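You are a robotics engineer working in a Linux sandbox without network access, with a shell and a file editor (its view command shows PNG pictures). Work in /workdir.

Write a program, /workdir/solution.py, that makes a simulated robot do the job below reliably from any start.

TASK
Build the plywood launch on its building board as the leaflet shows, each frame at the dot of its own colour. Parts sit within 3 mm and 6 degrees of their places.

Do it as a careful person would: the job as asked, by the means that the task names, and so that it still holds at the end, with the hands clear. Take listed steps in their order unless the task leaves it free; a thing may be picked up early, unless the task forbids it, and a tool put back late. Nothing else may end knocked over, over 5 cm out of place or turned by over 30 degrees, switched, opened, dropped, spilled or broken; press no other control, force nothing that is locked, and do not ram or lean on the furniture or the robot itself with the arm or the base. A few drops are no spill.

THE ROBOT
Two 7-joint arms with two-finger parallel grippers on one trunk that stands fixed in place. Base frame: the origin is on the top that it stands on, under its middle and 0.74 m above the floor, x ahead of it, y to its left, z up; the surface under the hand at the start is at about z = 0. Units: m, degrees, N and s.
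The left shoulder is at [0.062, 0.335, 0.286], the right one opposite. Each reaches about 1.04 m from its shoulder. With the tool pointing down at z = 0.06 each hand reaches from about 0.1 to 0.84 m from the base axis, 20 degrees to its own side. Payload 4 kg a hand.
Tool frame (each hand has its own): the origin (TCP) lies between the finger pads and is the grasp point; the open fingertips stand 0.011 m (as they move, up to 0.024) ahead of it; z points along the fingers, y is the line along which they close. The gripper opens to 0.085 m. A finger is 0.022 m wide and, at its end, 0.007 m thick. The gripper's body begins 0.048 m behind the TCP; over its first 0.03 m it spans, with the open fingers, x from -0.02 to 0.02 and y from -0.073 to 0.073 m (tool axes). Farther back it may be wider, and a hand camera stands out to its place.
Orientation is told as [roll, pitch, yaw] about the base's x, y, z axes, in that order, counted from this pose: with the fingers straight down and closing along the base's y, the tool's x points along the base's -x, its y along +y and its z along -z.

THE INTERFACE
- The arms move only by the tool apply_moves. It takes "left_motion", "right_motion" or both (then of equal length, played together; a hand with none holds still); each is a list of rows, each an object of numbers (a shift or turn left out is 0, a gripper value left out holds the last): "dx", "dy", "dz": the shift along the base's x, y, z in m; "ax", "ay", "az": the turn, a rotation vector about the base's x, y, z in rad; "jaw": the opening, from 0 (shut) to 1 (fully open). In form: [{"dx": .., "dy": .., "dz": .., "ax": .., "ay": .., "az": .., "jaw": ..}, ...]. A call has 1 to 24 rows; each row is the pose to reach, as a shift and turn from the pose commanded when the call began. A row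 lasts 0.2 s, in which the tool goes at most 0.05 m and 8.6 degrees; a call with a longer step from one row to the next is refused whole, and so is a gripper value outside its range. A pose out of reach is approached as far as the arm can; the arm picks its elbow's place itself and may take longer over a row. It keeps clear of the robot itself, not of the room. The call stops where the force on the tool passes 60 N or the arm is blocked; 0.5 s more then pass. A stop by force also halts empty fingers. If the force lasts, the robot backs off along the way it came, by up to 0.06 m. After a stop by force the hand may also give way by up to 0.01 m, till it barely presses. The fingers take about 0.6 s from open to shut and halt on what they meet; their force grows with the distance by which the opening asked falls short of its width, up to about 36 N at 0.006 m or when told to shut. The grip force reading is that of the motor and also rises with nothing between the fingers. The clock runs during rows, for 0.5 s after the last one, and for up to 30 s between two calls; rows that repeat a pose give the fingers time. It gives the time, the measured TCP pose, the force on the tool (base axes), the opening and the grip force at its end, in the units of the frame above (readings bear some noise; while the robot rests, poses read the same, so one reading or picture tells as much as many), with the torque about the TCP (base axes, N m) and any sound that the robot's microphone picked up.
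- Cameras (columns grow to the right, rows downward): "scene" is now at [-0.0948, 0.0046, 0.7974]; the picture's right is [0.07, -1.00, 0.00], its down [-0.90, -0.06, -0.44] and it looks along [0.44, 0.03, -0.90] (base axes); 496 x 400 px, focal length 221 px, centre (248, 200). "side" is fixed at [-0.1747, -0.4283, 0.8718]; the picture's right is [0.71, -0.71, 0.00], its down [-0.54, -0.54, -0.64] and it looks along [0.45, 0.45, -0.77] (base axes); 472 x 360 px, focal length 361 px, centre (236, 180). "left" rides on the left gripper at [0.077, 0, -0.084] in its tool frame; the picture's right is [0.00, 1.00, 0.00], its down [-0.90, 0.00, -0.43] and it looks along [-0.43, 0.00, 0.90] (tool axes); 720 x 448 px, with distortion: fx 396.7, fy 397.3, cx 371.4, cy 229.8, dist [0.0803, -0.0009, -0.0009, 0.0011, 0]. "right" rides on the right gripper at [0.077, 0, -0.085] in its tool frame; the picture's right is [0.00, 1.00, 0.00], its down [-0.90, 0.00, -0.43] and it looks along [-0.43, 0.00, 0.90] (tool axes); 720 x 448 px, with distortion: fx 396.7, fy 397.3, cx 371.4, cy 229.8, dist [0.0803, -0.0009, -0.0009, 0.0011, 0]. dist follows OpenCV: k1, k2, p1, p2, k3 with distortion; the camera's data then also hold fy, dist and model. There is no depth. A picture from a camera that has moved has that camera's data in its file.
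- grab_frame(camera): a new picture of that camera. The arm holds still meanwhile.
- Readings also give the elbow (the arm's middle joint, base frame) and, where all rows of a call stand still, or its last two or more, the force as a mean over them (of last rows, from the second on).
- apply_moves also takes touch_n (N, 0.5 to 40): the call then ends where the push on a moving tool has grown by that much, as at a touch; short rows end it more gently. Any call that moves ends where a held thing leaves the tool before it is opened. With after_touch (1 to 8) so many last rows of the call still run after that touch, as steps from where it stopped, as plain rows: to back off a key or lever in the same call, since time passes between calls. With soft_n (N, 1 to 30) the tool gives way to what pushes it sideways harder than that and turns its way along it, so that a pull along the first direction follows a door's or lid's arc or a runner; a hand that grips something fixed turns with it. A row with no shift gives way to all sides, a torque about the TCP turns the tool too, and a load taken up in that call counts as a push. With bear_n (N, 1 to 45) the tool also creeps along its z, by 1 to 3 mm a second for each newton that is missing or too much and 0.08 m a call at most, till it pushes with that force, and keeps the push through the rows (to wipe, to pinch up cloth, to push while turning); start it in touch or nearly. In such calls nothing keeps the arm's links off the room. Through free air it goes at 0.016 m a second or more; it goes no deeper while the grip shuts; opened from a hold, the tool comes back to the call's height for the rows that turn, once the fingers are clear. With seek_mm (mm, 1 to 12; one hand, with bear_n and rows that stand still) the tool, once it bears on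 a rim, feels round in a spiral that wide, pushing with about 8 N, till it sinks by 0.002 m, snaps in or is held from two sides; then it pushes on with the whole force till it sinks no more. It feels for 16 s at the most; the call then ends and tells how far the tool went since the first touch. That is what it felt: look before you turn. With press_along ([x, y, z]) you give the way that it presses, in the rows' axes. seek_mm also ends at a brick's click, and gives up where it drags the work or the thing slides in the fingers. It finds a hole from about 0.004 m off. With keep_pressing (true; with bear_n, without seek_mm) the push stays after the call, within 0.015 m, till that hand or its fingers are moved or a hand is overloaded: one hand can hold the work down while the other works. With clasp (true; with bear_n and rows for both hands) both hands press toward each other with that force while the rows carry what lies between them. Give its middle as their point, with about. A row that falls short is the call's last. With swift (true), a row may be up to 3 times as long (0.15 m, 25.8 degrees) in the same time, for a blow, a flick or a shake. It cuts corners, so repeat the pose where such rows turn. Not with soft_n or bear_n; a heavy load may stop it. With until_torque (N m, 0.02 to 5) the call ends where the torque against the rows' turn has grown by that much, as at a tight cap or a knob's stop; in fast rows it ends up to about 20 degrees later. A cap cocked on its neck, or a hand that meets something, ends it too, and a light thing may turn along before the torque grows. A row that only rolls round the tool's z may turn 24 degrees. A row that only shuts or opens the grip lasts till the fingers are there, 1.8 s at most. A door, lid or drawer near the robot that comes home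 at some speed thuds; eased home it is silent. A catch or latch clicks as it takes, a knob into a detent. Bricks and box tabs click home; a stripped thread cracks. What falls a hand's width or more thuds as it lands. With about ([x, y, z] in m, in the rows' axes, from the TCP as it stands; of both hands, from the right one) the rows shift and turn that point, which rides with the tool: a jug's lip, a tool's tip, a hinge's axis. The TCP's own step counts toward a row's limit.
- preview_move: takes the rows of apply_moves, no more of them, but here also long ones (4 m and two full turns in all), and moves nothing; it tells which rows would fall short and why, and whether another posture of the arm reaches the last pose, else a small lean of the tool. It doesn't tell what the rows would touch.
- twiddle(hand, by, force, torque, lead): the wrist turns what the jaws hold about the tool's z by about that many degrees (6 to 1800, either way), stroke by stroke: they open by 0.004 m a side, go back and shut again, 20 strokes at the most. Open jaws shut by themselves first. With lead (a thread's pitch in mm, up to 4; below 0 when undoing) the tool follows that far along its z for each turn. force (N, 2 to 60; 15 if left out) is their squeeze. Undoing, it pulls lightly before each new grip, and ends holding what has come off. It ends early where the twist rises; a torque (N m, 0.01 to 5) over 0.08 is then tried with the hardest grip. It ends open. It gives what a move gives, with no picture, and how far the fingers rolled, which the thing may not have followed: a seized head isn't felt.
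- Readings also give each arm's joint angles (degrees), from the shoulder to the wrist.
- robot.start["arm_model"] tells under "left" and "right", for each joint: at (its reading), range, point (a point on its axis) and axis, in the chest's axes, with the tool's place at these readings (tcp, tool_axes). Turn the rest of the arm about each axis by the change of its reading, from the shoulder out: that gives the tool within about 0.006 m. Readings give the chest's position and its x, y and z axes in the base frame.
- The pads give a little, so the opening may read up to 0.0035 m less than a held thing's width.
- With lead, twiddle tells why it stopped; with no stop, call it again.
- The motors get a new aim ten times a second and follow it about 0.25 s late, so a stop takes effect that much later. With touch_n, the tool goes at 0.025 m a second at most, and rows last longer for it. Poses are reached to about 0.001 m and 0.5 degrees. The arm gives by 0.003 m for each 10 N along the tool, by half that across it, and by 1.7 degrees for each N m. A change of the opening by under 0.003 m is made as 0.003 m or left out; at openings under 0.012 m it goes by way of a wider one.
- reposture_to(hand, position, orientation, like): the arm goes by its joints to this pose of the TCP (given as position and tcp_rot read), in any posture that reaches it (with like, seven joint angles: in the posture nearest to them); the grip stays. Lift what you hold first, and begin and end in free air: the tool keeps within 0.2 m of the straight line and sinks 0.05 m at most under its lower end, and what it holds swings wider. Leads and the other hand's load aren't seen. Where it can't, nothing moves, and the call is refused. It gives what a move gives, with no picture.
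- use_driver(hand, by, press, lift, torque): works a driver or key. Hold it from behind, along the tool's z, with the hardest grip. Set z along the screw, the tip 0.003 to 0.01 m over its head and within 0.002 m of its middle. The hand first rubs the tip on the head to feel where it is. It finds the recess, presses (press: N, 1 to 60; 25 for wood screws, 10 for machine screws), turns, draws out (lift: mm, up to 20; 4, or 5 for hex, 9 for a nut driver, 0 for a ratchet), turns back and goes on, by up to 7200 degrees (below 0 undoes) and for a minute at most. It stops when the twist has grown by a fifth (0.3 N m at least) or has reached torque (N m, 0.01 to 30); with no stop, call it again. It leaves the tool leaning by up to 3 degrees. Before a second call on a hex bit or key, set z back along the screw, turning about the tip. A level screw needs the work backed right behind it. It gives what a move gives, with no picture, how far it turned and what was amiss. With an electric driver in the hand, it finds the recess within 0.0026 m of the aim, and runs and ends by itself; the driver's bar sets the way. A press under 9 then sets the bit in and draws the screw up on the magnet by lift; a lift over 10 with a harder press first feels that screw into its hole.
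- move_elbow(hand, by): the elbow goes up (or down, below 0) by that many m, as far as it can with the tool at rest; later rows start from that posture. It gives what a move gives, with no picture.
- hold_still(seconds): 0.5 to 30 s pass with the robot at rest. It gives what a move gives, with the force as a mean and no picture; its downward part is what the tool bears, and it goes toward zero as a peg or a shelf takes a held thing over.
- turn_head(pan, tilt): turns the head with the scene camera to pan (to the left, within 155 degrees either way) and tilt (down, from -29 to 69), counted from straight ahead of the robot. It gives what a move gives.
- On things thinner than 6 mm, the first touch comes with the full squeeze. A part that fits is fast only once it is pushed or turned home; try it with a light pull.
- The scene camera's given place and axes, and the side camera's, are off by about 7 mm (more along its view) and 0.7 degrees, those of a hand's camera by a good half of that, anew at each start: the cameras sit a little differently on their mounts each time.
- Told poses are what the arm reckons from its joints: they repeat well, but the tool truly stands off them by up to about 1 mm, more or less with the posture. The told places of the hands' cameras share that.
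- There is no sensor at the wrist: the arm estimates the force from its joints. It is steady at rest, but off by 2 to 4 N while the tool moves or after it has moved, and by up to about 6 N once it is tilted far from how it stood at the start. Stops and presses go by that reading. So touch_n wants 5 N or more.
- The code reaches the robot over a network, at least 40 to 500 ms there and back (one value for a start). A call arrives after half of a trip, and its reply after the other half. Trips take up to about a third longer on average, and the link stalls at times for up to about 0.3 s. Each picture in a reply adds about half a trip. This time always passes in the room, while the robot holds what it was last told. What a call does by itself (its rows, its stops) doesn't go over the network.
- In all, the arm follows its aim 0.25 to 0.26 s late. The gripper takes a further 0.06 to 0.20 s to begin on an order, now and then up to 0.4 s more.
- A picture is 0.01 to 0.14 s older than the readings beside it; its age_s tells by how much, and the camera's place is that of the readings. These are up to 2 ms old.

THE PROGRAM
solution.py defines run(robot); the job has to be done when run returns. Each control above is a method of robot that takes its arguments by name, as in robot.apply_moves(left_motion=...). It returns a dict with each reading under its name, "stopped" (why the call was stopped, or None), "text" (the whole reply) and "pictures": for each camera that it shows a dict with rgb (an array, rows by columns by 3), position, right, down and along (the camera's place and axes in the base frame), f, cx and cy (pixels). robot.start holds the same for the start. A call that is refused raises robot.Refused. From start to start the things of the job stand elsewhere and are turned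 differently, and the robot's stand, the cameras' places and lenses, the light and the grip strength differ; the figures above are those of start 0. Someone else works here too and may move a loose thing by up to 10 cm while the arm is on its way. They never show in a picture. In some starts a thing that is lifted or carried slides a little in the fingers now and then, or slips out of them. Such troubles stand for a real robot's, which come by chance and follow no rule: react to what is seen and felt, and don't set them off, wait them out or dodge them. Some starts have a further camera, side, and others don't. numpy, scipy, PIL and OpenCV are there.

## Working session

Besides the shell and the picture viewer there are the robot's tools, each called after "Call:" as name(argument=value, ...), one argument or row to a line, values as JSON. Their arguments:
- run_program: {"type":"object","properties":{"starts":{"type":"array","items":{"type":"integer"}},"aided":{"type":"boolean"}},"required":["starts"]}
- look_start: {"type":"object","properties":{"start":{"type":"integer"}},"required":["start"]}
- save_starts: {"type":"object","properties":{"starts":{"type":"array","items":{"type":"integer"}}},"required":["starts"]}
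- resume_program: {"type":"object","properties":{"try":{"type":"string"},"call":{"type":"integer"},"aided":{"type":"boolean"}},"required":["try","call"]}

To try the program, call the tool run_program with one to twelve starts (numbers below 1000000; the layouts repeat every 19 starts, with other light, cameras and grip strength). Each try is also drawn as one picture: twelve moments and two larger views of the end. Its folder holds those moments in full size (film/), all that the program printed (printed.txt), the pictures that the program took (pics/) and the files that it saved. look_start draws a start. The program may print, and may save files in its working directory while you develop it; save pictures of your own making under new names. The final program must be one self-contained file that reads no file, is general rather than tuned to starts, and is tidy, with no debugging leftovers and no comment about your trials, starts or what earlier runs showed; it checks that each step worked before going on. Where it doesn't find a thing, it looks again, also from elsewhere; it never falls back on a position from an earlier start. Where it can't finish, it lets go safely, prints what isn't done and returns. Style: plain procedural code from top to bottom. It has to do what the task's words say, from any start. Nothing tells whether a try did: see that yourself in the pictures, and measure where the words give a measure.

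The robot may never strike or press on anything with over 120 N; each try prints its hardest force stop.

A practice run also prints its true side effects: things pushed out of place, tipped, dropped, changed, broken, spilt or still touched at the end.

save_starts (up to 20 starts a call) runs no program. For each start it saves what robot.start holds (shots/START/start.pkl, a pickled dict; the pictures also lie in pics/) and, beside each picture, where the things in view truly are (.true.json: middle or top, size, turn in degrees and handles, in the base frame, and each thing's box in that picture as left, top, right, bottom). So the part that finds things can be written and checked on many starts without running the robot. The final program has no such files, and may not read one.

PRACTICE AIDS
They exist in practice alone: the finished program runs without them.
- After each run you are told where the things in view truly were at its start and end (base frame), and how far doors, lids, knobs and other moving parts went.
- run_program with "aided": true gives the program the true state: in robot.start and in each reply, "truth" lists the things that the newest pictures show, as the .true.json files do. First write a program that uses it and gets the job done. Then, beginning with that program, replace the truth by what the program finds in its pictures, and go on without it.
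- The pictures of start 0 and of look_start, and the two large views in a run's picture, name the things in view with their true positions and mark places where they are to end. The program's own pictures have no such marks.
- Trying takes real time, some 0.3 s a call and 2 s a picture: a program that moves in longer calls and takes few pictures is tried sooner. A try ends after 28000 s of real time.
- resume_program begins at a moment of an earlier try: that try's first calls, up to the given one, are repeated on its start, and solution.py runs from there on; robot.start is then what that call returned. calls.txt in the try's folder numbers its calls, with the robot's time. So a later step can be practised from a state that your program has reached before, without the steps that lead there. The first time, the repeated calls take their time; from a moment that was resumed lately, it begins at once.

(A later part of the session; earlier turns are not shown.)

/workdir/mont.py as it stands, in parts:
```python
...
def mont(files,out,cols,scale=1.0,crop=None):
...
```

```bash
cd /workdir && cat p1_camera.py p2_shapes.py p2b_parts.py
```

```text
import cv2
import numpy as np
from scipy.spatial.transform import Rotation

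MM = 0.001
UP = np.array([0.0, 0.0, 1.0])


# ---------------------------------------------------------------- poses (4 x 4 matrices)

def pose(position=(0, 0, 0), rotation=None):
    T = np.eye(4)
    T[:3, 3] = position
    if rotation is not None:
        T[:3, :3] = rotation
    return T


def shift(x=0.0, y=0.0, z=0.0):
    return pose((x, y, z))


def turn(axis, degrees):
    return pose(rotation=Rotation.from_euler(axis, degrees, degrees=True).as_matrix())


def nudge(six):
    """The pose of a shift (m) and a rotation vector (rad)."""
    return pose(six[:3], Rotation.from_rotvec(six[3:]).as_matrix())


def six_of(T):
    return np.r_[T[:3, 3], Rotation.from_matrix(T[:3, :3]).as_rotvec()]


def inv(T):
    return pose(-T[:3, :3].T @ T[:3, 3], T[:3, :3].T)


def carry(T, points):
    return np.asarray(points, float) @ T[:3, :3].T + T[:3, 3]


def unit(v):
    return v / (np.linalg.norm(v, axis=-1, keepdims=True) + 1e-12)


def heading(T):
    return np.degrees(np.arctan2(T[1, 0], T[0, 0]))


def difference(A, B):
    """Distance (m) and angle (degrees) between two poses."""
    six = six_of(inv(A) @ B)
    return np.linalg.norm(six[:3]), np.degrees(np.linalg.norm(six[3:]))


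# ---------------------------------------------------------------- cameras

def project(view, points):
    """Pixels of points in the base frame; what is behind or far beside the camera lands far outside."""
    c = carry(inv(view["pose"]), points)
    z = np.maximum(c[..., 2], 1e-4)
    x, y = np.clip(c[..., 0] / z, -2, 2), np.clip(c[..., 1] / z, -2, 2)
    k1, k2, p1, p2, k3 = view["dist"]
    r2 = np.minimum(x * x + y * y, 2.5)
    radial = 1 + r2 * (k1 + r2 * (k2 + r2 * k3))
    u = x * radial + 2 * p1 * x * y + p2 * (r2 + 2 * x * x)
    v = y * radial + p1 * (r2 + 2 * y * y) + 2 * p2 * x * y
    pixels = np.stack([u * view["K"][0, 0] + view["K"][0, 2], v * view["K"][1, 1] + view["K"][1, 2]], -1)
    pixels[c[..., 2] < 0.01] = -9999
    return pixels


def rays(view, pixels):
    flat = cv2.undistortPoints(np.asarray(pixels, float).reshape(-1, 1, 2), view["K"], view["dist"]).reshape(-1, 2)
    return np.c_[flat, np.ones(len(flat))] @ view["pose"][:3, :3].T


def at_height(view, pixels, z):
    d, eye = rays(view, pixels), view["pose"][:3, 3]
    return eye + d * ((z - eye[2]) / np.minimum(d[:, 2], -1e-6))[:, None]


def sample(image, pixels):
    shape = pixels.shape[:-1]
    grid = pixels.reshape(-1, shape[-1], 2).astype(np.float32)
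    out = [cv2.remap(image, grid[i:i + 30000], None, cv2.INTER_LINEAR, borderMode=cv2.BORDER_REPLICATE)
           for i in range(0, len(grid), 30000)]
    return np.concatenate(out).reshape(shape + image.shape[2:])


def in_picture(view, pixels, margin=0):
    h, w = view["rgb"].shape[:2]
    return ((pixels[..., 0] >= margin) & (pixels[..., 0] <= w - 1 - margin)
            & (pixels[..., 1] >= margin + 2) & (pixels[..., 1] <= h - 1 - margin))


# ---------------------------------------------------------------- shapes (sizes in mm)

def box(x0, x1, y0, y1):
    return [(x0, y0), (x1, y0), (x1, y1), (x0, y1)]


def ring(radius, x=0, y=0):
    return [(x + radius * np.cos(a), y + radius * np.sin(a)) for a in np.linspace(0, 2 * np.pi, 28, endpoint=False)]


def prism(loops, z0, z1, place=np.eye(4)):
    """Outlines (the first outside, the others holes) drawn out from z0 to z1. With z0 == z1 it is a print."""
    return {"loops": [np.array(loop, float) * MM for loop in loops], "z": (z0 * MM, z1 * MM), "place": place}


def along_x(loops, x0, x1):
    """A prism whose outline is given as (y, z)."""
    return prism(loops, x0, x1, turn("z", 90) @ turn("x", 90))


def along_y(loops, y0, y1):
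    """A prism whose outline is given as (x, z)."""
    return prism(loops, -y1, -y0, turn("x", 90))


def mirrored(half):
    """An outline that is the same on both sides of its second axis, from its half."""
    return half + [(-a, b) for a, b in reversed(half) if a]


def shape(prisms, step=1.5, unseen=()):
    """Solids, and points along their edges. The unseen prisms are solid but add no edges."""
    rows, solids = [], []

    def add_edge(a, b, place, left=np.zeros(3), right=np.zeros(3)):
        length = np.linalg.norm(b - a)
        count = max(1, int(round(length / (step * MM))))
        for t in (np.arange(count) + 0.5) / count:
            rows.append(np.r_[carry(place, a + t * (b - a)), (np.array([(b - a) / length, left, right]) @ place[:3, :3].T).ravel()])

    for item in prisms:
        z0, z1 = item["z"]
        for loop in item["loops"]:
            for before, here, after in zip(np.roll(loop, 1, 0), loop, np.roll(loop, -1, 0)):
                for z in {z0, z1}:
                    add_edge(np.r_[here, z], np.r_[after, z], item["place"])
                if z1 > z0:
                    sides = [np.cross(unit(np.r_[d, 0]), UP) for d in (here - before, after - here)]
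                    add_edge(np.r_[here, z0], np.r_[here, z1], item["place"], *(sides if sides[0] @ sides[1] > 0.9 else []))
    for item in list(prisms) + list(unseen):
        if item["z"][1] > item["z"][0]:
            solids.append({"into": inv(item["place"]), "z": item["z"], "from": np.concatenate(item["loops"]),
                           "to": np.concatenate([np.roll(loop, -1, 0) for loop in item["loops"]])})
    rows = np.array(rows).reshape(-1, 12)
    return {"points": rows[:, :3], "tangents": rows[:, 3:6], "sides": (rows[:, 6:9], rows[:, 9:]), "solids": solids}


def within(solid, flat):
    a, b = solid["from"], solid["to"]
    x, y = flat[:, :1], flat[:, 1:2]
    spans = (a[:, 1] > y) != (b[:, 1] > y)
    slope = (b[:, 0] - a[:, 0]) / np.where(a[:, 1] == b[:, 1], 1, b[:, 1] - a[:, 1])
    return (spans & (x < a[:, 0] + (y - a[:, 1]) * slope)).sum(1) % 2 == 1


def hidden(eye, points, things):
    """Which of the points lie, seen from the eye, behind any of the things, given as (shape, pose)."""
    def side(p, q, r):
        return (q[..., 0] - p[..., 0]) * (r[..., 1] - p[..., 1]) > (q[..., 1] - p[..., 1]) * (r[..., 0] - p[..., 0])

    out = np.zeros(len(points), bool)
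    points = points + 0.5 * MM * unit(eye - points)
    for model, T in things:
        for solid in model["solids"]:
            into = solid["into"] @ inv(T)
            e = carry(into, eye)
            d = carry(into, points) - e
            ends = (np.array(solid["z"]) - e[2]) / np.where(abs(d[:, 2:]) < 1e-9, 1e-9, d[:, 2:])
            t0, t1 = np.maximum(ends.min(1), 0), np.minimum(ends.max(1), 1)
            p, q = e[:2] + t0[:, None] * d[:, :2], e[:2] + t1[:, None] * d[:, :2]
            a, b = solid["from"], solid["to"]
            near = np.flatnonzero(~out & (t0 < t1) & (np.maximum(p, q) > a.min(0)).all(1) & (np.minimum(p, q) < a.max(0)).all(1))
            if len(near):
                p, q = p[near, None], q[near, None]
                crosses = (side(p, q, a) != side(p, q, b)) & (side(a, b, p) != side(a, b, q))
                out[near] = crosses.any(1) | within(solid, p[:, 0])
    return out


# ---------------------------------------------------------------- the kit
# The boat's frame: x to the bow from the red station, y to port, z up from the bench.
# A part's own frame lies the same way, with its origin under its middle.

STATIONS = {"red": 0, "orange": 50, "yellow": 100, "green": 150, "blue": 200, "purple": 247}


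def board_shape():
    items = [prism([box(-39.7, 309.7, -64.8, 64.8)], 0, 12)]
    items += [prism([ring(9.8, x, -51.35)], 12.05, 12.05) for x in STATIONS.values()]
    items += [prism([box(x - 0.87, x + 0.87, -39.1, 57.2)], 12.05, 12.05) for x in STATIONS.values()]
    for x in (25, 175, 224):
        for s in (1, -1):
            items.append(along_x([[(s * 2.2, 12), (s * 10.2, 12), (s * 10.2, 27), (s * 3.7, 27), (s * 2.2, 25.5)]], x - 10, x + 10))
    items.append(along_y([[(-15.4, 12), (-15.4, 25.5), (-16.9, 27), (-23.4, 27), (-23.4, 12)]], -10, 10))
    items.append(along_y([[(260.6, 12), (275, 12), (275, 24), (266.5, 24)]], -10, 10))
    return shape(items, 2.5)


def keel_shape():
    top = []
    for x in reversed(STATIONS.values()):
        top += [(x + 4.7, 36), (x + 2.2, 33.5), (x + 2.2, 18), (x - 2.2, 18), (x - 2.2, 33.5), (x - 4.7, 36)]
    outline = [(-15, 0), (260, 0), (291, 62), (268, 62), (257, 36)] + top + [(-15, 36)]
    return shape([along_y([[(x - 138, z) for x, z in outline]], -2, 2)])


def frame_shape(colour):
    w = {"red": 35, "orange": 42.5, "yellow": 49, "green": 46, "blue": 38.5, "purple": 23}[colour]
    half = [(0, 18), (2.2, 18), (2.2, 2.5), (4.7, 0), (0.55 * w, 0), (0.85 * w, 18), (w, 49), (w, 62)]
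    if colour != "purple":
        half += [(25.7, 62), (24.2, 60.5), (24.2, 52), (19.8, 52), (19.8, 60.5), (18.3, 62)]
    if colour not in ("orange", "blue"):
        half += [(8, 62), (8, 67.5), (6.5, 69)]
    return shape([along_x([mirrored(half)], -2, 2)] + [along_x([ring(10, 0, 43)], x, x) for x in (-2.05, 2.05)])


def deck_shape(edge, middle, slots, extras):
    outline = [(x - middle, y) for x, y in edge] + [(x - middle, -y) for x, y in reversed(edge)]
    return shape([prism([outline] + [box(x - middle - 2.8, x - middle + 2.8, -8.6, 8.6) for x in slots], 0, 4)] + extras)


def wheelhouse_shape():
    items = [prism([box(-25, 25, -22, 22), box(-22, 22, -19, 19)], 0, 44)]
    items += [along_x([box(y - 5.6, y + 5.6, 24.5, 38)], 25.05, 25.05) for y in (-13.5, 0, 13.5)]
    return shape(items)


SHAPES = {
    "board": board_shape(),
    "keel": keel_shape(),
    **{colour + " frame": frame_shape(colour) for colour in STATIONS},
    "saddle": shape([along_x([mirrored([(0, 10), (2.3, 10), (2.3, 2), (4.3, 0), (12, 0), (12, 22)])], -20, 20)]),
    "stringer": shape([along_y([mirrored([(103, 5), (104, 0), (113, 0), (113, 15)])], -2, 2)]),
    "aft deck": deck_shape([(-15, 35), (0, 38), (50, 45.5), (100, 52), (124, 52)], 54.5, (0, 100),
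                           [prism([box(-12, 33, -15.5, 15.5)], 4, 18), prism([ring(6.5, 10.5)], 18, 32),
                            prism([ring(2.5, -40.5, 24)], 4, 16), prism([ring(2.5, -40.5, -24)], 4, 16)]),
    "fore deck": deck_shape([(126, 52), (150, 49), (200, 41.5), (247, 26), (293, 3)], 209.5, (150, 247),
                            [prism([box(-40, 3, -18.5, 18.5)], 4, 18)]),
    "wheelhouse": wheelhouse_shape(),
    "roof": shape([prism([box(-21.5, 21.5, -18.5, 18.5)], 0, 6), prism([box(-28.5, 28.5, -25.5, 25.5)], 6, 10),
                   prism([ring(8), ring(3.3)], 10, 24)]),
    "funnel": shape([prism([ring(12), ring(7)], 0, 30), prism([ring(12), ring(7)], 30, 42)]),
    "bollard": shape([prism([ring(6.5)], 0, 16), prism([ring(8)], 16, 20)]),
    "mast": shape([prism([ring(3)], 0, 70), prism([ring(4)], 70, 80)]),
}


# ---------------------------------------------------------------- the hand

TOOL_DOWN = pose(rotation=np.diag([-1.0, 1.0, -1.0]))
CAMERA_MOUNT = pose((0.077, 0, -0.0845), np.array([[0, -0.90183, -0.43209], [1, 0, 0], [0, -0.43209, 0.90183]]))
FULL_OPENING = 0.085


def fingertip(opening):
    """How far the fingertips stand ahead of the TCP."""
    return np.sqrt(0.05715 ** 2 - (opening / 2 - 0.006) ** 2) - 0.033


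def hand_boxes(opening):
    """The hand as boxes (x0, x1, y0, y1, z0, z1) in the tool's frame, in mm; those that its camera can see come first."""
    y, tip = opening / 2 / MM, fingertip(opening) / MM
    finger = [(-11, 11, y, y + 7, tip - 38, tip), (-11, 11, y, y + 13, tip - 40, tip - 6),
              (-14, 14, y, y + 30, tip - 58, tip - 39), (-19.5, 19.5, y - 1, y + 13, -70, tip - 48),
              (-14, 14, y + 13, 60 + y / 3, -80, tip - 56)]
    return np.array(finger + [(a, b, -d, -c, e, f) for a, b, c, d, e, f in finger]
                    + [(-20, 20, -42, 42, -100, -48), (-38, 38, -38, 38, -170, -96), (-56, -32, -20, 20, -124, -81),
                       (38, 98, -22, 22, -130, -81), (30, 80, -46, 46, -175, -128)])


def hand_shape(opening):
    return shape([], unseen=[prism([box(a - 1, b + 1, c - 0.3, d + 0.3)], e, f + 1) for a, b, c, d, e, f in hand_boxes(opening)[:10]])


def hand_corners(opening):
    return np.array([(x, y, z) for b in hand_boxes(opening) for x in b[:2] for y in b[2:4] for z in b[4:]]) * MM
```

```bash
cd /workdir && cat p3_fit.py p4_arm.py p5_see.py
```

```text
# ---------------------------------------------------------------- fitting shapes to the edges in pictures

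def edges_in_view(view, model, T, screens):
    """The numbers of a shape's edge points that the view shows, their pixels and the directions across them."""
    eye = view["pose"][:3, 3]
    points = carry(T, model["points"])
    sight = carry(inv(T), eye) - model["points"]
    outline = (model["sides"][0] * sight).sum(1) * (model["sides"][1] * sight).sum(1) <= 0
    pixels = project(view, points)
    along = project(view, carry(T, model["points"] + MM * model["tangents"])) - pixels
    seen = np.flatnonzero(outline & in_picture(view, pixels, 5) & (np.linalg.norm(along, axis=1) * np.linalg.norm(sight, axis=1) > 0.2 * MM * view["K"][0, 0]))
    seen = seen[~hidden(eye, points[seen], [(model, T)] + view["screens"] + list(screens))]
    return seen, pixels[seen], unit(along[seen])[:, ::-1] * [1, -1]


def edge_strength(view, pixels, across, offsets):
    """How strong an edge, lying as expected, is at each offset across each pixel."""
    if "slopes" not in view:
        smooth = cv2.GaussianBlur(np.sqrt(view["rgb"].astype(np.float32) + 8) * 20, (0, 0), 0.7)
        view["slopes"] = [cv2.Scharr(smooth, -1, dx, 1 - dx, scale=1 / 32) for dx in (1, 0)]
    along = across[:, ::-1] * [1, -1]
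    line = pixels[:, None] + offsets[:, None] * across[:, None]
    gx, gy = [sum(sample(slope, line + k * along[:, None]) for k in (-1.5, 0, 1.5)) / 3 for slope in view["slopes"]]
    normal = np.linalg.norm(gx * across[:, :1, None] + gy * across[:, 1:, None], axis=2)
    askew = np.linalg.norm(gx * along[:, :1, None] + gy * along[:, 1:, None], axis=2)
    return np.maximum(normal - askew, 0)


def linearise(shots, x, offsets, screens, most):
    """Edge strengths across all seen points, and how far (pixels) each point moves across its edge with each unknown."""
    strengths, rates = [np.zeros((0, len(offsets)))], [np.zeros((0, len(x)))]
    for view, model, place in shots:
        seen, pixels, across = edges_in_view(view, model, place(x), screens)
        keep = np.unique(np.linspace(0, len(seen) - 1, min(len(seen), most)).astype(int))
        if len(keep):
            points, pixels, across = model["points"][seen[keep]], pixels[keep], across[keep]
            strengths.append(edge_strength(view, pixels, across, offsets))
            rates.append(np.stack([((project(view, carry(place(x + d), points)) - pixels) * across).sum(1) / 1e-5
                                   for d in 1e-5 * np.eye(len(x))], 1))
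    return np.concatenate(strengths), np.concatenate(rates)


def search(shots, x, ranges, screens):
    """The best values of the unknowns on a grid that reaches so far about x."""
    offsets = np.arange(-80.0, 81.0)
    strength, rates = linearise(shots, x, offsets, screens, 500 // len(shots))
    if len(rates) < 10:
        return x
    sweeps = np.percentile(abs(rates), 85, axis=0) * ranges
    step = 1.0
    while np.prod(2 * np.ceil(sweeps / step) + 1) > 30000:
        step *= 1.15
    axes = [np.linspace(-r, r, 2 * int(n) + 1) if n else [0.0] for r, n in zip(ranges, np.ceil(sweeps / step))]
    grid = np.stack(np.meshgrid(*axes), -1).reshape(-1, len(x))
    merit = cv2.dilate((strength / (strength + 6)).astype(np.float32), np.ones((1, 2 * int(step / 2) + 1)))
    merit = cv2.GaussianBlur(merit, (7, 1), 0.4 * step)
    merit[:, [0, -1]] = 0
    total = np.zeros(len(grid))
    for row, rate in zip(merit, rates):
        total += row[np.clip(grid @ rate + 80.5, 0, 160).astype(int)]
    return x + grid[np.argmax(total * (1 - 0.03 * ((grid / np.maximum(ranges, 1e-9)) ** 2).sum(1)))]


def fit(shots, spreads, ranges=None, screens=(), x=None):
    """Finds the unknowns x that lay shapes on their edges. A shot is (view, shape, function from x to the shape's pose).

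    Returns x, the share of the seen edge points that lie on an edge, and their number."""
    spreads = np.array(spreads, float)
    x = np.zeros(len(spreads)) if x is None else x
    if ranges is not None:
        for part in (1, 0.3):
            x = search(shots, x, np.array(ranges, float) * part, screens)
    offsets = np.arange(-4, 4.01, 0.25)
    for reach in (2.0, 1.3, 1.0, 0.8):
        strength, rates = linearise(shots, x, offsets, screens, 700)
        if len(rates) < 10:
            return x, 0.0, len(rates)
        strength = cv2.GaussianBlur(strength, (7, 1), 1.3)
        peak = (strength[:, 1:-1] >= strength[:, :-2]) & (strength[:, 1:-1] > strength[:, 2:])
        best = 1 + np.argmax(peak * np.sqrt(strength[:, 1:-1]) * np.exp(-0.5 * (offsets[1:-1] / reach) ** 2), 1)
        a, b, c = [strength[np.arange(len(best)), best + k] for k in (-1, 0, 1)]
        found = offsets[best] + 0.25 * np.clip((a - c) / np.minimum(2 * (a - 2 * b + c), -1e-6), -0.5, 0.5)
        trust = peak.any(1) * b ** 2 / (b ** 2 + 16)
        step = np.zeros(len(x))
        for _ in range(6):
            weight = trust / (1 + ((found - rates @ step) / (0.6 * reach)) ** 2)
            step = np.linalg.solve(rates.T @ (rates * weight[:, None]) + np.diag(spreads ** -2.0),
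                                   rates.T @ (weight * found) - x / spreads ** 2)
        x = x + step
    return x, float(np.mean((abs(found - rates @ step) < 1.0) & (trust > 0.3))), len(rates)


# ---------------------------------------------------------------- what the program knows as it goes

HANDS = ("left", "right")
cell = {"robot": None, "reading": None, "board": None, "mount": {}, "held": {}, "things": {}, "fixtures": []}


class Trouble(Exception):
    """A step that didn't work out."""


def other(hand):
    return HANDS[1 - HANDS.index(hand)]


def tool_pose(hand):
    reading = cell["reading"]
    rotation = Rotation.from_euler("xyz", reading[hand + "_tcp_rot"], degrees=True).as_matrix()
    return pose(reading[hand + "_position"], rotation) @ TOOL_DOWN


def joints(hand):
    return np.array(cell["reading"][hand + "_joint angles"], float)


def opening(hand):
    return float(np.clip(cell["reading"][hand + "_opening"], 0, FULL_OPENING))


# ---------------------------------------------------------------- the arms' kinematics

def arm_chain(hand, angles):
    """For rows of joint angles: a point on each joint's axis, the axes, and the tool's pose."""
    start = cell["robot"].start
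    model = start["arm_model"][hand]
    turns = np.radians(angles - model["at"])
    R = np.tile(np.array(start["chest axes"], float).T, (len(angles), 1, 1))
    p = np.tile(np.array(start["chest position"], float), (len(angles), 1))
    points, axes = [], []
    for k, (point, axis) in enumerate(zip(np.array(model["point"]), unit(np.array(model["axis"])))):
        points.append(R @ point + p)
        axes.append(R @ axis)
        R = R @ Rotation.from_rotvec(turns[:, k, None] * axis).as_matrix()
        p = points[-1] - R @ point
    tools = np.tile(np.eye(4), (len(angles), 1, 1))
    tools[:, :3, :3] = R @ np.array(model["tool_axes"]).T
    tools[:, :3, 3] = R @ np.array(model["tcp"]) + p
    return np.stack(points, 1), np.stack(axes, 1), tools


def reach(hand, angles, goal, rounds=12):
    """From each row of joint angles, the least change that brings the tool to the goal; and whether it got there."""
    angles = np.array(angles, float)
    for _ in range(rounds):
        points, axes, tools = arm_chain(hand, angles)
        miss = np.c_[goal[:3, 3] - tools[:, :3, 3],
                     0.3 * Rotation.from_matrix(goal[:3, :3] @ tools[:, :3, :3].transpose(0, 2, 1)).as_rotvec()]
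        there = np.linalg.norm(miss, axis=1) < 0.3 * MM
        if there.all():
            break
        J = np.concatenate([np.cross(axes, tools[:, None, :3, 3] - points), 0.3 * axes], 2)
        step = (J @ np.linalg.solve(J.transpose(0, 2, 1) @ J + 1e-4 * np.eye(6), miss[..., None]))[..., 0]
        angles += np.degrees(step / np.maximum(1, abs(step).max(1, keepdims=True) / 0.6))
    return angles, there


def joint_room(hand, angles):
    """Degrees to spare at the tightest joint; the joints that turn about the links count less."""
    limits = np.array(cell["robot"].start["arm_model"][hand]["range"])
    return (np.minimum(angles - limits[:, 0], limits[:, 1] - angles) * [0.4, 1, 0.4, 2, 0.4, 1, 0.4]).min(1)


def arm_balls(points):
    """Middles and radii of balls that cover the arm from the shoulder to the wrist's last joint."""
    links = [(1, 3, (0, 0.25, 0.5, 0.75)), (3, 5, (0, 0.25, 0.5, 0.75)), (5, 6, (0, 0.35, 0.7, 1))]
    middles = [points[:, a] + t * (points[:, b] - points[:, a]) for a, b, steps in links for t in steps]
    return np.stack(middles, 1), np.array([65, 55, 50, 55, 70, 50, 45, 45, 60, 45, 42, 42]) * MM


# ---------------------------------------------------------------- the room

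def to_segment(points, a, b):
    a, b = np.array(a, float), np.array(b, float)
    t = np.clip((points - a) @ (b - a) / ((b - a) @ (b - a)), 0, 1)
    return np.linalg.norm(points - a - t[..., None] * (b - a), axis=-1)


def to_box(points, low, high):
    beyond = np.maximum(low - points, points - high)
    return np.linalg.norm(np.maximum(beyond, 0), axis=-1) + np.minimum(beyond.max(-1), 0)


def to_furniture(points):
    """Distance to the two walls and the two leaflets, which stand fixed behind the building board."""
    x, y, z = np.moveaxis(carry(inv(cell["board"]), points), -1, 0)
    beside = np.minimum(abs(x - 0.082), abs(x - 0.822)) - 0.222
    before = np.maximum(0.843 * (0.287 - y) + 0.538 * z, z - 0.265)
    leaflets = np.where((beside > 0) & (before > 0), np.hypot(beside, before), np.maximum(beside, before))
    return np.minimum(leaflets, np.minimum(x + 0.44, 0.505 - y))


def to_column(points, hand):
    foot = arm_chain(hand, joints(hand)[None])[0][0, 0]
    return np.minimum(to_segment(points, (*foot[:2], 0), (*foot[:2], 0.2)) - 0.048,
                      np.linalg.norm(points - (*foot[:2], 0.286), axis=-1) - 0.068)


def to_robot(points, hand):
    """Distance to the head's post and to the other arm."""
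    post = np.minimum(to_segment(points, (-0.01, 0, 0.09), (-0.12, 0, 0.8)) - 0.03,
                      to_box(points, np.array([-0.07, -0.045, 0]), np.array([0.07, 0.045, 0.095])))
    places, _, tools = arm_chain(other(hand), joints(other(hand))[None])
    middles, radii = arm_balls(places)
    middles = np.r_[middles[0], carry(tools[0], [(0, 0, -0.03), (0.03, 0, -0.1)])]
    arm = (np.linalg.norm(points[..., None, :] - middles, axis=-1) - np.r_[radii, 0.07, 0.08]).min(-1)
    return np.minimum(np.minimum(post, arm), to_column(points, other(hand)))


def arm_room(hand, angles, load):
    """For rows of joint angles, the room (m) about the arm and about the points that ride with the tool."""
    points, _, tools = arm_chain(hand, angles)
    middles, radii = arm_balls(points)
    arm = np.minimum(np.minimum(to_furniture(middles), to_robot(middles, hand)), middles[..., 2] - 0.09)
    arm[:, 6:] = np.minimum(arm[:, 6:], to_column(middles[:, 6:], hand))
    riders = load @ tools[:, :3, :3].transpose(0, 2, 1) + tools[:, None, :3, 3]
    about = np.minimum(np.minimum(to_furniture(riders), to_robot(riders, hand)), to_column(riders, hand))
    return np.minimum((arm - radii)[:, 1:].min(1), about.min(1))


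def best_posture(hand, goals, load):
    """Joint angles at the first of the goals from which the arm goes best along all of them, and their cost."""
    shoulder = arm_chain(hand, joints(hand)[None])[0][0, 1]
    side = 1 if hand == "left" else -1
    to_wrist = carry(goals[0], (0, 0, -0.31)) - shoulder
    bearing = np.degrees(np.arctan2(to_wrist[1], to_wrist[0]))
    last = side * (heading(goals[0] @ TOOL_DOWN) - bearing)
    seeds = [(-side * bearing + k * swing, 15 + 0.4 * abs(swing), swing, 105, 0, 60, 180 - last)
             for swing in (-75, -50, -25, -10, 0, 10, 25, 50, 75) for k in (0.4, 0.9)]
    angles, good = reach(hand, seeds, goals[0], 16)
    first = angles = (angles[good] + 180) % 360 - 180
    cost = np.zeros(len(first))
    for goal in goals:
        if not len(first):
            break
        angles, there = reach(hand, angles, goal)
        spare, room = joint_room(hand, angles), arm_room(hand, angles, load)
        elbow = arm_chain(hand, angles)[0][:, 3, 2]
        cost = np.maximum(cost, 0.1 * np.maximum(15 - spare, 0) + 60 * np.maximum(0.04 - room, 0) + 3 * (0.71 - elbow)
                          + 0.003 * abs(angles[:, 2]))
        good = there & (spare > 4) & (room > 0.006)
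        first, angles, cost = first[good], angles[good], cost[good]
    return (first[np.argmin(cost)], cost.min()) if len(first) else (None, np.inf)


# ---------------------------------------------------------------- things on the bench

def obstacles(without=None):
    """All that stands on the bench, as (shape, pose)."""
    return cell["fixtures"] + [(SHAPES[thing["kind"]], thing["pose"]) for thing in cell["things"].values()
                               if thing["pose"] is not None and thing is not without]


def cloud(things):
    return np.concatenate([carry(T, model["points"]) for model, T in things] + [np.zeros((0, 3))])


def skyline():
    """A function that gives the height of the highest thing within about 3 cm of points."""
    def index(points):
        return tuple(np.moveaxis(np.clip((points[..., :2] + 1) / 0.01, 0, 199).astype(int), -1, 0))

    points = cloud(obstacles())
    heights = np.full((200, 200), 0.05 if cell.get("surveyed") else 0.11, np.float32)
    np.maximum.at(heights, index(points), points[:, 2])
    heights = cv2.dilate(heights, np.ones((7, 7)))
    return lambda places: heights[index(places)]


def hand_room(tool, width, points):
    """The distance from the hand at this pose and opening to the nearest of the points."""
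    local = carry(inv(tool), points)
    local = local[(abs(local[:, :2]) < 0.12).all(1)]
    boxes = hand_boxes(width) * MM
    return min([to_box(local, b[0::2], b[1::2]).min(initial=0.05) for b in boxes])


def load_of(hand):
    """Points of the hand and of what it holds, in the tool's frame."""
    points = hand_corners(opening(hand))
    if hand in cell["held"]:
        thing = cell["held"][hand]
        own = SHAPES[thing["kind"]]["points"]
        points = np.r_[points, carry(thing["in hand"], own[::max(1, len(own) // 60)])]
    return points


# ---------------------------------------------------------------- moving

def send(command, **arguments):
    try:
        cell["reading"] = getattr(cell["robot"], command)(**arguments)
    except cell["robot"].Refused as refusal:
        raise Trouble(f"{command} was refused: {refusal}") from None
    return cell["reading"]


def rows_to(hand, goal, step):
    now = tool_pose(hand)
    way = np.r_[goal[:3, 3] - now[:3, 3], Rotation.from_matrix(goal[:3, :3] @ now[:3, :3].T).as_rotvec()]
    count = int(np.ceil(max(min(np.linalg.norm(way[:3]) / step, 24), np.linalg.norm(way[3:]) / 0.12, 1)))
    return [dict(zip(("dx", "dy", "dz", "ax", "ay", "az"), (way * k / count).tolist())) for k in range(1, count + 1)]


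def move(hand, goal, step=0.03, **options):
    """A short, straight move of the tool."""
    return send("apply_moves", **{hand + "_motion": rows_to(hand, goal, step)}, **options)


def move_freely(hand, goal, step=0.03):
    stopped = move(hand, goal, step)["stopped"]
    distance, angle = difference(tool_pose(hand), goal)
    if stopped or distance > 0.004 or angle > 2:
        raise Trouble(f"the {hand} hand didn't get there ({stopped or 'out of reach'})")


def set_opening(hand, width):
    send("apply_moves", **{hand + "_motion": [{"jaw": float(np.clip(width / FULL_OPENING, 0, 1))}] * 2})


def way_is_clear(hand, start, end, load, heights):
    """Whether the arm can go straight by its joints between two postures."""
    angles = np.linspace(start, end, max(3, int(abs(end - start).max() / 4)))
    tools = arm_chain(hand, angles)[2]
    riders = load @ tools[:, :3, :3].transpose(0, 2, 1) + tools[:, None, :3, 3]
    room, tcp = arm_room(hand, angles, load), tools[:, :3, 3]
    return (room.min() > min(0.02, room[0] - 0.002, room[-1] - 0.002) and (riders[..., 2] - heights(riders)).min() > 0.018
            and to_segment(tcp, tcp[0], tcp[-1] + 1e-6).max() < 0.16 and tcp[:, 2].min() > min(tcp[[0, -1], 2]) - 0.04)


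def reposture(hand, goal, angles):
    rotation = Rotation.from_matrix(goal[:3, :3] @ TOOL_DOWN[:3, :3]).as_euler("xyz", degrees=True)
    stopped = send("reposture_to", hand=hand, position=goal[:3, 3].tolist(), orientation=rotation.tolist(), like=angles.tolist())["stopped"]
    if stopped:
        raise Trouble(f"the {hand} arm was stopped on its way ({stopped})")


def raised(T, height):
    return shift(z=max(0, height - T[2, 3])) @ T


def travel(hand, goal, angles=None):
    """Takes the tool up, over everything on the bench, and down to the goal."""
    load, heights = load_of(hand), skyline()
    if angles is None:
        angles = best_posture(hand, [goal], load)[0]
    if angles is None:
        raise Trouble(f"the {hand} arm has no posture for the place")
    here = tool_pose(hand)
    for detour in (False, True):
        for height in (0, 0.11, 0.14, 0.17, 0.2, 0.24, 0.28, 0.33):
            stops = [raised(here, height), raised(goal, height)]
            ends = [reach(hand, [q], T) for q, T in zip((joints(hand), angles), stops)]
            if not all(there[0] and joint_room(hand, q)[0] > 1 for q, there in ends):
                continue
            way = [q[0] for q, _ in ends]
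            ways = [way]
            if detour:
                middle = (way[0] + way[1]) / 2
                ways = [[way[0], np.r_[middle[0] + swing, lean, 0, bend, 0, 180 - lean - bend, middle[6]], way[1]]
                        for swing in (0, 20, -20) for lean, bend in ((5, 120), (15, 105), (0, 105), (30, 85))]
            for way in ways:
                if all(way_is_clear(hand, a, b, load, heights) for a, b in zip(way, way[1:])):
                    if stops[0][2, 3] > here[2, 3] + 0.003:
                        move_freely(hand, stops[0])
                    if detour:
                        reposture(hand, arm_chain(hand, way[1][None])[2][0], way[1])
                    reposture(hand, stops[1], way[-1])
                    if stops[1][2, 3] > goal[2, 3] + 0.003:
                        move_freely(hand, goal)
                    return
    raise Trouble(f"the {hand} arm has no clear way")


def upright(position, yaw, lean=0):
    """The tool pointing down; a lean above 0 tips the fingers toward the camera's side."""
    return pose(position) @ turn("z", yaw) @ turn("y", lean) @ TOOL_DOWN


def park(hand):
    """Takes the hand up and aside, out of the other arm's way."""
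    if hand == "left":
        goal = upright((0.33, cell["board"][1, 3] + 0.28, 0.3), 180)
    else:
        goal = upright((0.27, -0.6, 0.3), 130)
    if difference(tool_pose(hand), goal)[0] > 0.02:
        travel(hand, goal)


# ---------------------------------------------------------------- pictures

def take_picture(camera):
    picture = send("grab_frame", camera=camera)["pictures"][camera]
    u, _, v = np.linalg.svd(np.array([picture["right"], picture["down"], picture["along"]], float).T)
    view = {"camera": camera, "rgb": np.ascontiguousarray(picture["rgb"], np.uint8), "told": pose(picture["position"], u @ v),
            "K": np.array([[picture["f"], 0, picture["cx"]], [0, picture.get("fy", picture["f"]), picture["cy"]], [0, 0, 1.0]]),
            "dist": np.array(picture.get("dist", np.zeros(5)), float), "screens": []}
    view["pose"] = view["told"] @ cell["mount"].get(camera, np.eye(4))
    if camera in HANDS:
        view["tool"] = view["told"] @ inv(CAMERA_MOUNT)
        view["opening"] = opening(camera)
        view["screens"] = [(hand_shape(opening(camera)), view["tool"])]
    return view


def looking_at(point, distance, yaw, lean):
    """The tool's pose that puts the point in the middle of its camera's picture."""
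    T = upright((0, 0, 0), yaw, lean)
    return pose(point - carry(T @ CAMERA_MOUNT, (0, 0, distance))) @ T
```

```bash
cd /workdir && cat dev.py t1.py t2.py mont.py
```

```text
import json,glob,os
from core import *
from mont import mont
MOUNT=pose((0.077,0,-0.0845),np.array([[0,1,0],[-0.90183,0,-0.43209],[-0.43209,0,0.90183]]).T)
def load(f,err=None):
    c=json.load(open(f[:-4]+'.json')); rgb=cv2.imread(f)[...,::-1].copy()
    R=np.array([c['right'],c['down'],c['along']]).T; u,s,v=np.linalg.svd(R); R=u@v
    V=dict(rgb=rgb,told=pose(c['position'],R),K=np.array([[c['f'],0,c['cx']],[0,c.get('fy',c['f']),c['cy']],[0,0,1.]]),dist=np.array(c.get('dist',[0]*5),float),name=f,screens=[])
    V['pose']=V['told']@(nudge(np.array(err)) if err is not None else np.eye(4)); V['tool']=V['told']@inv(MOUNT)
    return V
def ortho(V,T,xr,yr,res=0.25,grid=10,label=True):
    """picture of plane z=0 of pose T; x to the right, y up; mm"""
    xs=np.arange(xr[0],xr[1],res)+res/2; ys=np.arange(yr[1],yr[0],-res)-res/2
    X,Y=np.meshgrid(xs,ys); P=carry(T,np.stack([X,Y,0*X],-1)*MM); px=project(V,P)
    im=cv2.remap(V['rgb'],px.astype(np.float32),None,cv2.INTER_CUBIC)[...,::-1].copy()
    if grid:
        ov=im.copy()
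        for x in np.arange(np.ceil(xr[0]/grid)*grid,xr[1],grid):
            u=int(round((x-xr[0])/res)); cv2.line(ov,(u,0),(u,im.shape[0]),(255,255,0),1)
        for y in np.arange(np.ceil(yr[0]/grid)*grid,yr[1],grid):
            v=int(round((yr[1]-y)/res)); cv2.line(ov,(0,v),(im.shape[1],v),(255,255,0),1)
        im=cv2.addWeighted(im,.7,ov,.3,0)
        st=grid*max(1,int(np.ceil(36*res/grid)))
        for x in np.arange(np.ceil(xr[0]/st)*st,xr[1],st): cv2.putText(im,'%g'%x,(int((x-xr[0])/res)+1,12),0,.38,(0,255,255),1)
        for y in np.arange(np.ceil(yr[0]/st)*st,yr[1],st): cv2.putText(im,'%g'%y,(1,int((yr[1]-y)/res)-2),0,.38,(0,255,255),1)
    return im
E4R=np.array([-0.0030068,-0.001136,0.00665,0.0059288,0.0014829,-0.0000937])  # start 0 right camera
def R4(n): return load(f'runs/004_start0/pics/{n:03d}_right.png',E4R)
def vstack(ims):
    w=max(i.shape[1] for i in ims); return np.vstack([np.pad(i,((0,4),(0,w-i.shape[1]),(0,0))) for i in ims])
def hstack(ims):
    h=max(i.shape[0] for i in ims); return np.hstack([np.pad(i,((0,h-i.shape[0]),(0,4),(0,0))) for i in ims])
def bright(im,g=0.6): return (255*(im/255.)**g).astype(np.uint8)
B0=shift(0.2395,0.2058,-0.0003)@turn('z',-89.93)
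def overlay(V,things,scale=2,crop=None,screens=(),g=0.75,pad=14):
    im=cv2.resize(bright(V['rgb'][...,::-1],g),None,fx=scale,fy=scale,interpolation=cv2.INTER_CUBIC); allp=[]
    for m,T in things:
        seen,px,ac=edges_in_view(V,m,T,[t for t in list(things)+list(screens) if t[1] is not T]); allp.append(px)
        for p in (px+.5)*scale-.5: cv2.circle(im,(int(round(p[0]*16)),int(round(p[1]*16))),int(10),(255,0,255),-1,cv2.LINE_AA,4)
    if crop=='auto':
        a=np.concatenate(allp); crop=(*np.maximum(a.min(0)-pad,0),*(a.max(0)+pad)) if len(a) else None
    if crop: im=im[int(crop[1]*scale):int(crop[3]*scale),int(crop[0]*scale):int(crop[2]*scale)]
    return im
def calibrate(Vs,B,model,verbose=True):
    def place(V): return lambda x: V['pose']@inv(V['told']@nudge(x[:6]))@B@nudge(x[6:])
    return place
def fit_dims(builder,par,obs,groups=None,gs=(.002,.002,.0005,.002,.002,.02),vs=(.0002,)*3+(.0005,)*3,ps=1.0,reaches=(3,3,2,2,1.3,1,1,.8),show=True):
    """builder(**par)->shape; obs=[(view,T,group)]; returns par, poses"""
    names=list(par); p0=np.array([par[k] for k in names],float); G=1+max(o[2] for o in obs); n=len(names)
    x=np.zeros(n+6*G+6*len(obs)); sp=np.r_[[ps]*n,np.tile(gs,G),np.tile(vs,len(obs))]
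    offs=np.arange(-7,7.01,.25)
    def P(i,x): return obs[i][1]@nudge(x[n+6*obs[i][2]:][:6])@nudge(x[n+6*G+6*i:][:6])
    for reach in reaches:
        pp=p0+x[:n]+1.234e-4; M=builder(**dict(zip(names,pp))); Md=[builder(**dict(zip(names,pp+1e-5*e))) for e in np.eye(n)]
        J=[];F=[];W=[]
        for i,(V,T,g) in enumerate(obs):
            seen,px,ac=edges_in_view(V,M,P(i,x),[])
            if not len(seen): continue
            st=cv2.GaussianBlur(edge_strength(V,px,ac,offs),(7,1),1.3)
            peak=(st[:,1:-1]>=st[:,:-2])&(st[:,1:-1]>st[:,2:]); b=1+np.argmax(peak*np.sqrt(st[:,1:-1])*np.exp(-.5*(offs[1:-1]/reach)**2),1)
            a_,b_,c_=[st[np.arange(len(b)),b+k] for k in(-1,0,1)]
            F.append(offs[b]+.25*np.clip((a_-c_)/np.minimum(2*(a_-2*b_+c_),-1e-6),-.5,.5)); W.append(peak.any(1)*b_**2/(b_**2+16))
            j=np.zeros((len(seen),len(x)))
            for k in range(n):
                if len(Md[k]['points'])==len(M['points']): j[:,k]=((project(V,carry(P(i,x),Md[k]['points'][seen]))-px)*ac).sum(1)/1e-5
            for k in list(range(n+6*g,n+6*g+6))+list(range(n+6*G+6*i,n+6*G+6*i+6)):
                d=np.zeros(len(x)); d[k]=1e-6; j[:,k]=((project(V,carry(P(i,x+d),M['points'][seen]))-px)*ac).sum(1)/1e-6
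            J.append(j)
        J=np.concatenate(J);F=np.concatenate(F);W=np.concatenate(W); s=np.zeros(len(x))
        for _ in range(8):
            w=W/(1+((F-J@s)/(.6*reach))**2); H=J.T@(J*w[:,None])+np.diag(sp**-2.); s=np.linalg.solve(H,J.T@(w*F)-x/sp**2)
        x=x+s
    sd=np.sqrt(np.diag(np.linalg.inv(H)))
    out=dict(zip(names,p0+x[:n]))
    if show:
        print(' '.join('%s=%.2f(%.2f)'%(k,out[k],sd[i]) for i,k in enumerate(names)),'| inl %.2f'%np.mean((abs(F-J@s)<1)&(W>.3)))
        print(' groups',[np.round(x[n+6*g:][:6]*1e3,1).tolist() for g in range(G)])
    return out,[P(i,x) for i in range(len(obs))]
E4L=np.array([-0.00067, 0.00087, -0.0066, -0.00041, -0.00243, 0.00033])
def L4(n): return load(f'runs/004_start0/pics/{n:03d}_left.png',E4L)
import pickle
class Fake:
    class Refused(Exception): pass
    def __init__(s,n):
        s.start=pickle.load(open(f'shots/{n}/start.pkl','rb')); s.r=dict(s.start); s.log=[]
    def reposture_to(s,hand,position,orientation,like):
        s.log.append((hand,'repost',np.round(position,3).tolist(),np.round(orientation).tolist(),np.round(like).tolist()))
        s.r=dict(s.r); s.r[hand+'_position']=position; s.r[hand+'_tcp_rot']=orientation; s.r[hand+'_joint angles']=like; return s.r
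    def apply_moves(s,**k):
        hand=[h for h in HANDS if h+'_motion' in k][0]; row=k[hand+'_motion'][-1]; T=tool_pose(hand); s.r=dict(s.r)
        g=lambda a:[row.get(c,0) for c in a]
        T=pose(T[:3,3]+g(('dx','dy','dz')),Rotation.from_rotvec(g(('ax','ay','az'))).as_matrix()@T[:3,:3])
        s.r[hand+'_joint angles']=reach(hand,[joints(hand)],T)[0][0].tolist(); s.r[hand+'_position']=T[:3,3].tolist()
        s.r[hand+'_tcp_rot']=Rotation.from_matrix(T[:3,:3]@TOOL_DOWN[:3,:3]).as_euler('xyz',degrees=True).tolist()
        if 'jaw' in row: s.r[hand+'_opening']=row['jaw']*.085
        s.log.append((hand,'move',np.round(T[:3,3],3).tolist())); return s.r
def truth(n):
    return json.load(open(f'shots/{n%19}/pics/000_scene.true.json'))['things']
def true_board(n):
    k=truth(n)[0]['centre']; return shift(k[0]-.205,k[1]+.138,0)@turn('z',-90)
def fake(n):
    F=Fake(n); cell.update(robot=F,reading=F.r,board=true_board(n),mount={},held={},things={},fixtures=[]); return F
from dev import *
V=load('runs/005_start0/pics/026_scene.png')
M=board_shape()
x,q,n=fit([(V,M,lambda x:B0@nudge(np.r_[x[:2],0,0,0,x[2]]))],[.02,.02,.02],[.03,.03,.03]); print(x,q,n)
Bs=B0@nudge(np.r_[x[:2],0,0,0,x[2]])
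a=ortho(V,Bs,(-520,900),(-420,640),1.0,50)
b=vstack([bright(ortho(R4(9),B0@shift(z=.004),(-20,290),(80,240),0.55,10)),bright(ortho(L4(70),B0@shift(z=.004),(-270,-30),(-70,200),0.5,10))])
cv2.imwrite('view/a.png',hstack([a,b]))
def tri(obs):
    A=np.zeros((3,3));b=np.zeros(3)
    for V,p in obs:
        d=unit(rays(V,[p])[0]);P=np.eye(3)-np.outer(d,d);A+=P;b+=P@V['pose'][:3,3]
    return np.linalg.solve(A,b)
def r3(n): return load(f'runs/003_start0/pics/{n:03d}_right.png',E4R)
def f(u,v,s): return (719-u/s,447-v/s)
print('leaflet top left',carry(inv(B0),tri([(r3(7),f(173,184,2.2)),(r3(4),f(256,128,2.4))])))
print('leaflet top right',carry(inv(B0),tri([(r3(9),f(1316,180,2.2)),(r3(4),f(1386,128,2.4))])))
print('bottom',carry(inv(B0),at_height(r3(4),[f(205,959,2.4),f(1424,965,2.4)],0)))
print('mast top',carry(inv(B0),tri([(R4(34),(877/1.3,(955-582)/1.3)),(R4(37),((1632-936)/1.3,(990-582)/1.3)),(L4(74),((1600-936)/1.3,528/1.3))])))
print('mast foot',carry(inv(B0),at_height(R4(37),[((1572-936)/1.3,(808-582)/1.3)],0.003)))
from dev import *
import time
VIEWS={'left':[(-230,200,.42,180,25),(-200,-110,.40,180,0),(90,140,.40,180,20),(110,-60,.36,-100,10),(110,0,.28,110,5)],
'right':[(430,270,.42,180,25),(440,-110,.42,180,0),(180,-130,.40,190,0),(190,110,.38,100,15),(150,0,.28,-110,5)]}
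for n in range(19):
    F=fake(n); t=time.time(); out=[]
    try:
        park('right')
        for h in HANDS:
            for x,y,d,yaw,lean in VIEWS[h]:
                T=looking_at(carry(cell['board'],(x*MM,y*MM,0)),d,yaw,lean); q,c=best_posture(h,[T],load_of(h)); out.append(round(float(c),1))
                if q is not None:
                    k=len(F.log); travel(h,T,q)
                    if len(F.log)-k>1: out.append('+%d'%(len(F.log)-k))
            park(h)
    except Trouble as e: print(e)
    print(n,cell['board'][:2,3].round(3),out,round(time.time()-t,1))
for l in F.log: print(l)
import sys, cv2, numpy as np
def mont(files,out,cols,scale=1.0,crop=None):
    ims=[]
    for f in files:
        im=cv2.imread(f) if isinstance(f,str) else f
        if crop: im=im[crop[1]:crop[3],crop[0]:crop[2]]
        im=cv2.resize(im,None,fx=scale,fy=scale,interpolation=cv2.INTER_CUBIC if scale>=1 else cv2.INTER_AREA)
        ims.append(im)
    h=max(i.shape[0] for i in ims); w=max(i.shape[1] for i in ims)
    rows=(len(ims)+cols-1)//cols
    M=np.zeros((rows*h,cols*w,3),np.uint8)
    for k,i in enumerate(ims):
        M[k//cols*h:k//cols*h+i.shape[0],k%cols*w:k%cols*w+i.shape[1]]=i
    cv2.imwrite(out,M)
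```

View /workdir/start0/pics/000_scene.png

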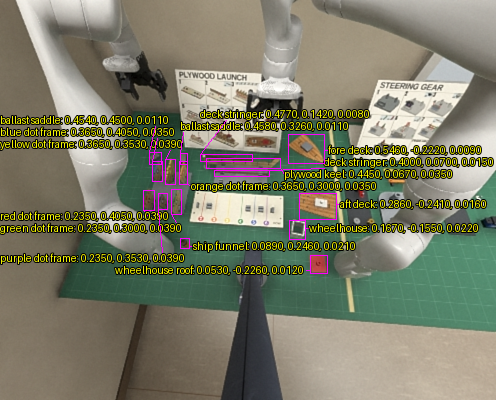

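```bash
cd /workdir && ls runs/* | head -60 && ls view | head -80 && cat shots/0/pics/000_scene.true.json | head -c 3000
```

```text
runs/002_start1:
pics

runs/003_start0:
calls.txt
film
film.png
pics
printed.txt
solution.py

runs/004_start0:
calls.txt
film
film.png
pics
printed.txt
solution.py

runs/005_start0:
calls.txt
film
film.png
pics
printed.txt
solution.py
a.png
b.png
c.png
d.png
{"time_s": 0.0, "things": [{"name": "plywood keel", "centre": [0.445, 0.067, 0.035], "size": [0.306, 0.004, 0.062], "yaw": -90.0, "tilt": 0, "foot_top_z": [0.004, 0.066], "box": [206, 158, 280, 168]}, {"name": "red dot frame", "centre": [0.235, 0.405, 0.039], "size": [0.004, 0.07, 0.069], "yaw": -90.0, "tilt": 0, "foot_top_z": [0.004, 0.073], "box": [143, 190, 154, 210]}, {"name": "orange dot frame", "centre": [0.365, 0.3, 0.035], "size": [0.004, 0.085, 0.062], "yaw": -90.0, "tilt": 0, "foot_top_z": [0.004, 0.066], "box": [179, 161, 187, 184]}, {"name": "yellow dot frame", "centre": [0.365, 0.353, 0.039], "size": [0.004, 0.098, 0.069], "yaw": -90.0, "tilt": 0, "foot_top_z": [0.004, 0.073], "box": [165, 159, 175, 184]}, {"name": "green dot frame", "centre": [0.235, 0.3, 0.039], "size": [0.004, 0.092, 0.069], "yaw": -90.0, "tilt": 0, "foot_top_z": [0.004, 0.073], "box": [171, 189, 181, 214]}, {"name": "blue dot frame", "centre": [0.365, 0.405, 0.035], "size": [0.004, 0.077, 0.062], "yaw": -90.0, "tilt": 0, "foot_top_z": [0.004, 0.066], "box": [152, 161, 162, 181]}, {"name": "purple dot frame", "centre": [0.235, 0.353, 0.039], "size": [0.004, 0.046, 0.069], "yaw": -90.0, "tilt": 0, "foot_top_z": [0.004, 0.073], "box": [158, 193, 167, 209]}, {"name": "ballast saddle", "centre": [0.458, 0.326, 0.011], "size": [0.04, 0.024, 0.022], "yaw": 12.0, "tilt": 0, "foot_top_z": [0.0, 0.022], "box": [180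, 153, 187, 164]}, {"name": "ballast saddle", "centre": [0.454, 0.45, 0.011], "size": [0.04, 0.024, 0.022], "yaw": 139.0, "tilt": 0, "foot_top_z": [0.0, 0.022], "box": [149, 152, 161, 164]}, {"name": "deck stringer", "centre": [0.477, 0.142, 0.008], "size": [0.226, 0.004, 0.015], "yaw": -93.0, "tilt": 0, "foot_top_z": [0.0, 0.015], "box": [200, 154, 252, 161]}, {"name": "deck stringer", "centre": [0.4, 0.07, 0.015], "size": [0.226, 0.004, 0.015], "yaw": -90.0, "tilt": 0, "foot_top_z": [0.007, 0.022], "box": [214, 170, 269, 176]}, {"name": "aft deck", "centre": [0.286, -0.241, 0.016], "size": [0.139, 0.104, 0.032], "yaw": -97.0, "tilt": 0, "foot_top_z": [0.0, 0.032], "box": [299, 193, 336, 219]}, {"name": "fore deck", "centre": [0.546, -0.222, 0.009], "size": [0.167, 0.104, 0.018], "yaw": -135.0, "tilt": 0, "foot_top_z": [0.0, 0.018], "box": [288, 134, 324, 163]}, {"name": "wheelhouse", "centre": [0.167, -0.155, 0.022], "size": [0.05, 0.044, 0.044], "yaw": -9.0, "tilt": 0, "foot_top_z": [0.0, 0.044], "box": [289, 220, 305, 239]}, {"name": "wheelhouse roof", "centre": [0.053, -0.226, 0.012], "size": [0.057, 0.051, 0.024], "yaw": -177.0, "tilt": 0, "foot_top_z": [0.0, 0.024], "box": [310, 255, 327, 273]}, {"name": "ship funnel", "centre": [0.089, 0.246, 0.021], "size": [0.024, 0.024, 0.042], "yaw": 64.0, "tilt": 0, "foot_top_z": [0.0, 0.042], "box": [180, 238, 189, 248]}]}
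```

```bash
cd /workdir && python3 -c "
from dev import *
im=cv2.imread('runs/003_start0/pics/004_right.png')[::-1,::-1]
cv2.imwrite('view/a.png',cv2.resize(im,None,fx=2.4,fy=2.4,interpolation=cv2.INTER_CUBIC))
import glob
fs=sorted(glob.glob('runs/004_start0/pics/*.png')); print(len(fs)); print([f.split('/')[-1][:-4] for f in fs])
fs=[f for f in fs if 'scene' not in f and 'side' not in f]
ims=[]
for f in fs:
    im=cv2.imread(f); cv2.putText(im,f.split('/')[-1][:-4],(10,50),0,1.8,(0,255,255),4); ims.append(im)
mont(ims,'view/b.png',6,0.4)
"
```

```text
26
['000_left', '000_right', '000_scene', '000_side', '006_right', '009_right', '013_right', '016_right', '019_right', '023_right', '027_right', '030_right', '034_right', '037_right', '041_right', '044_right', '048_right', '051_right', '055_right', '059_right', '062_right', '066_right', '070_left', '074_left', '078_left', '081_left']
```

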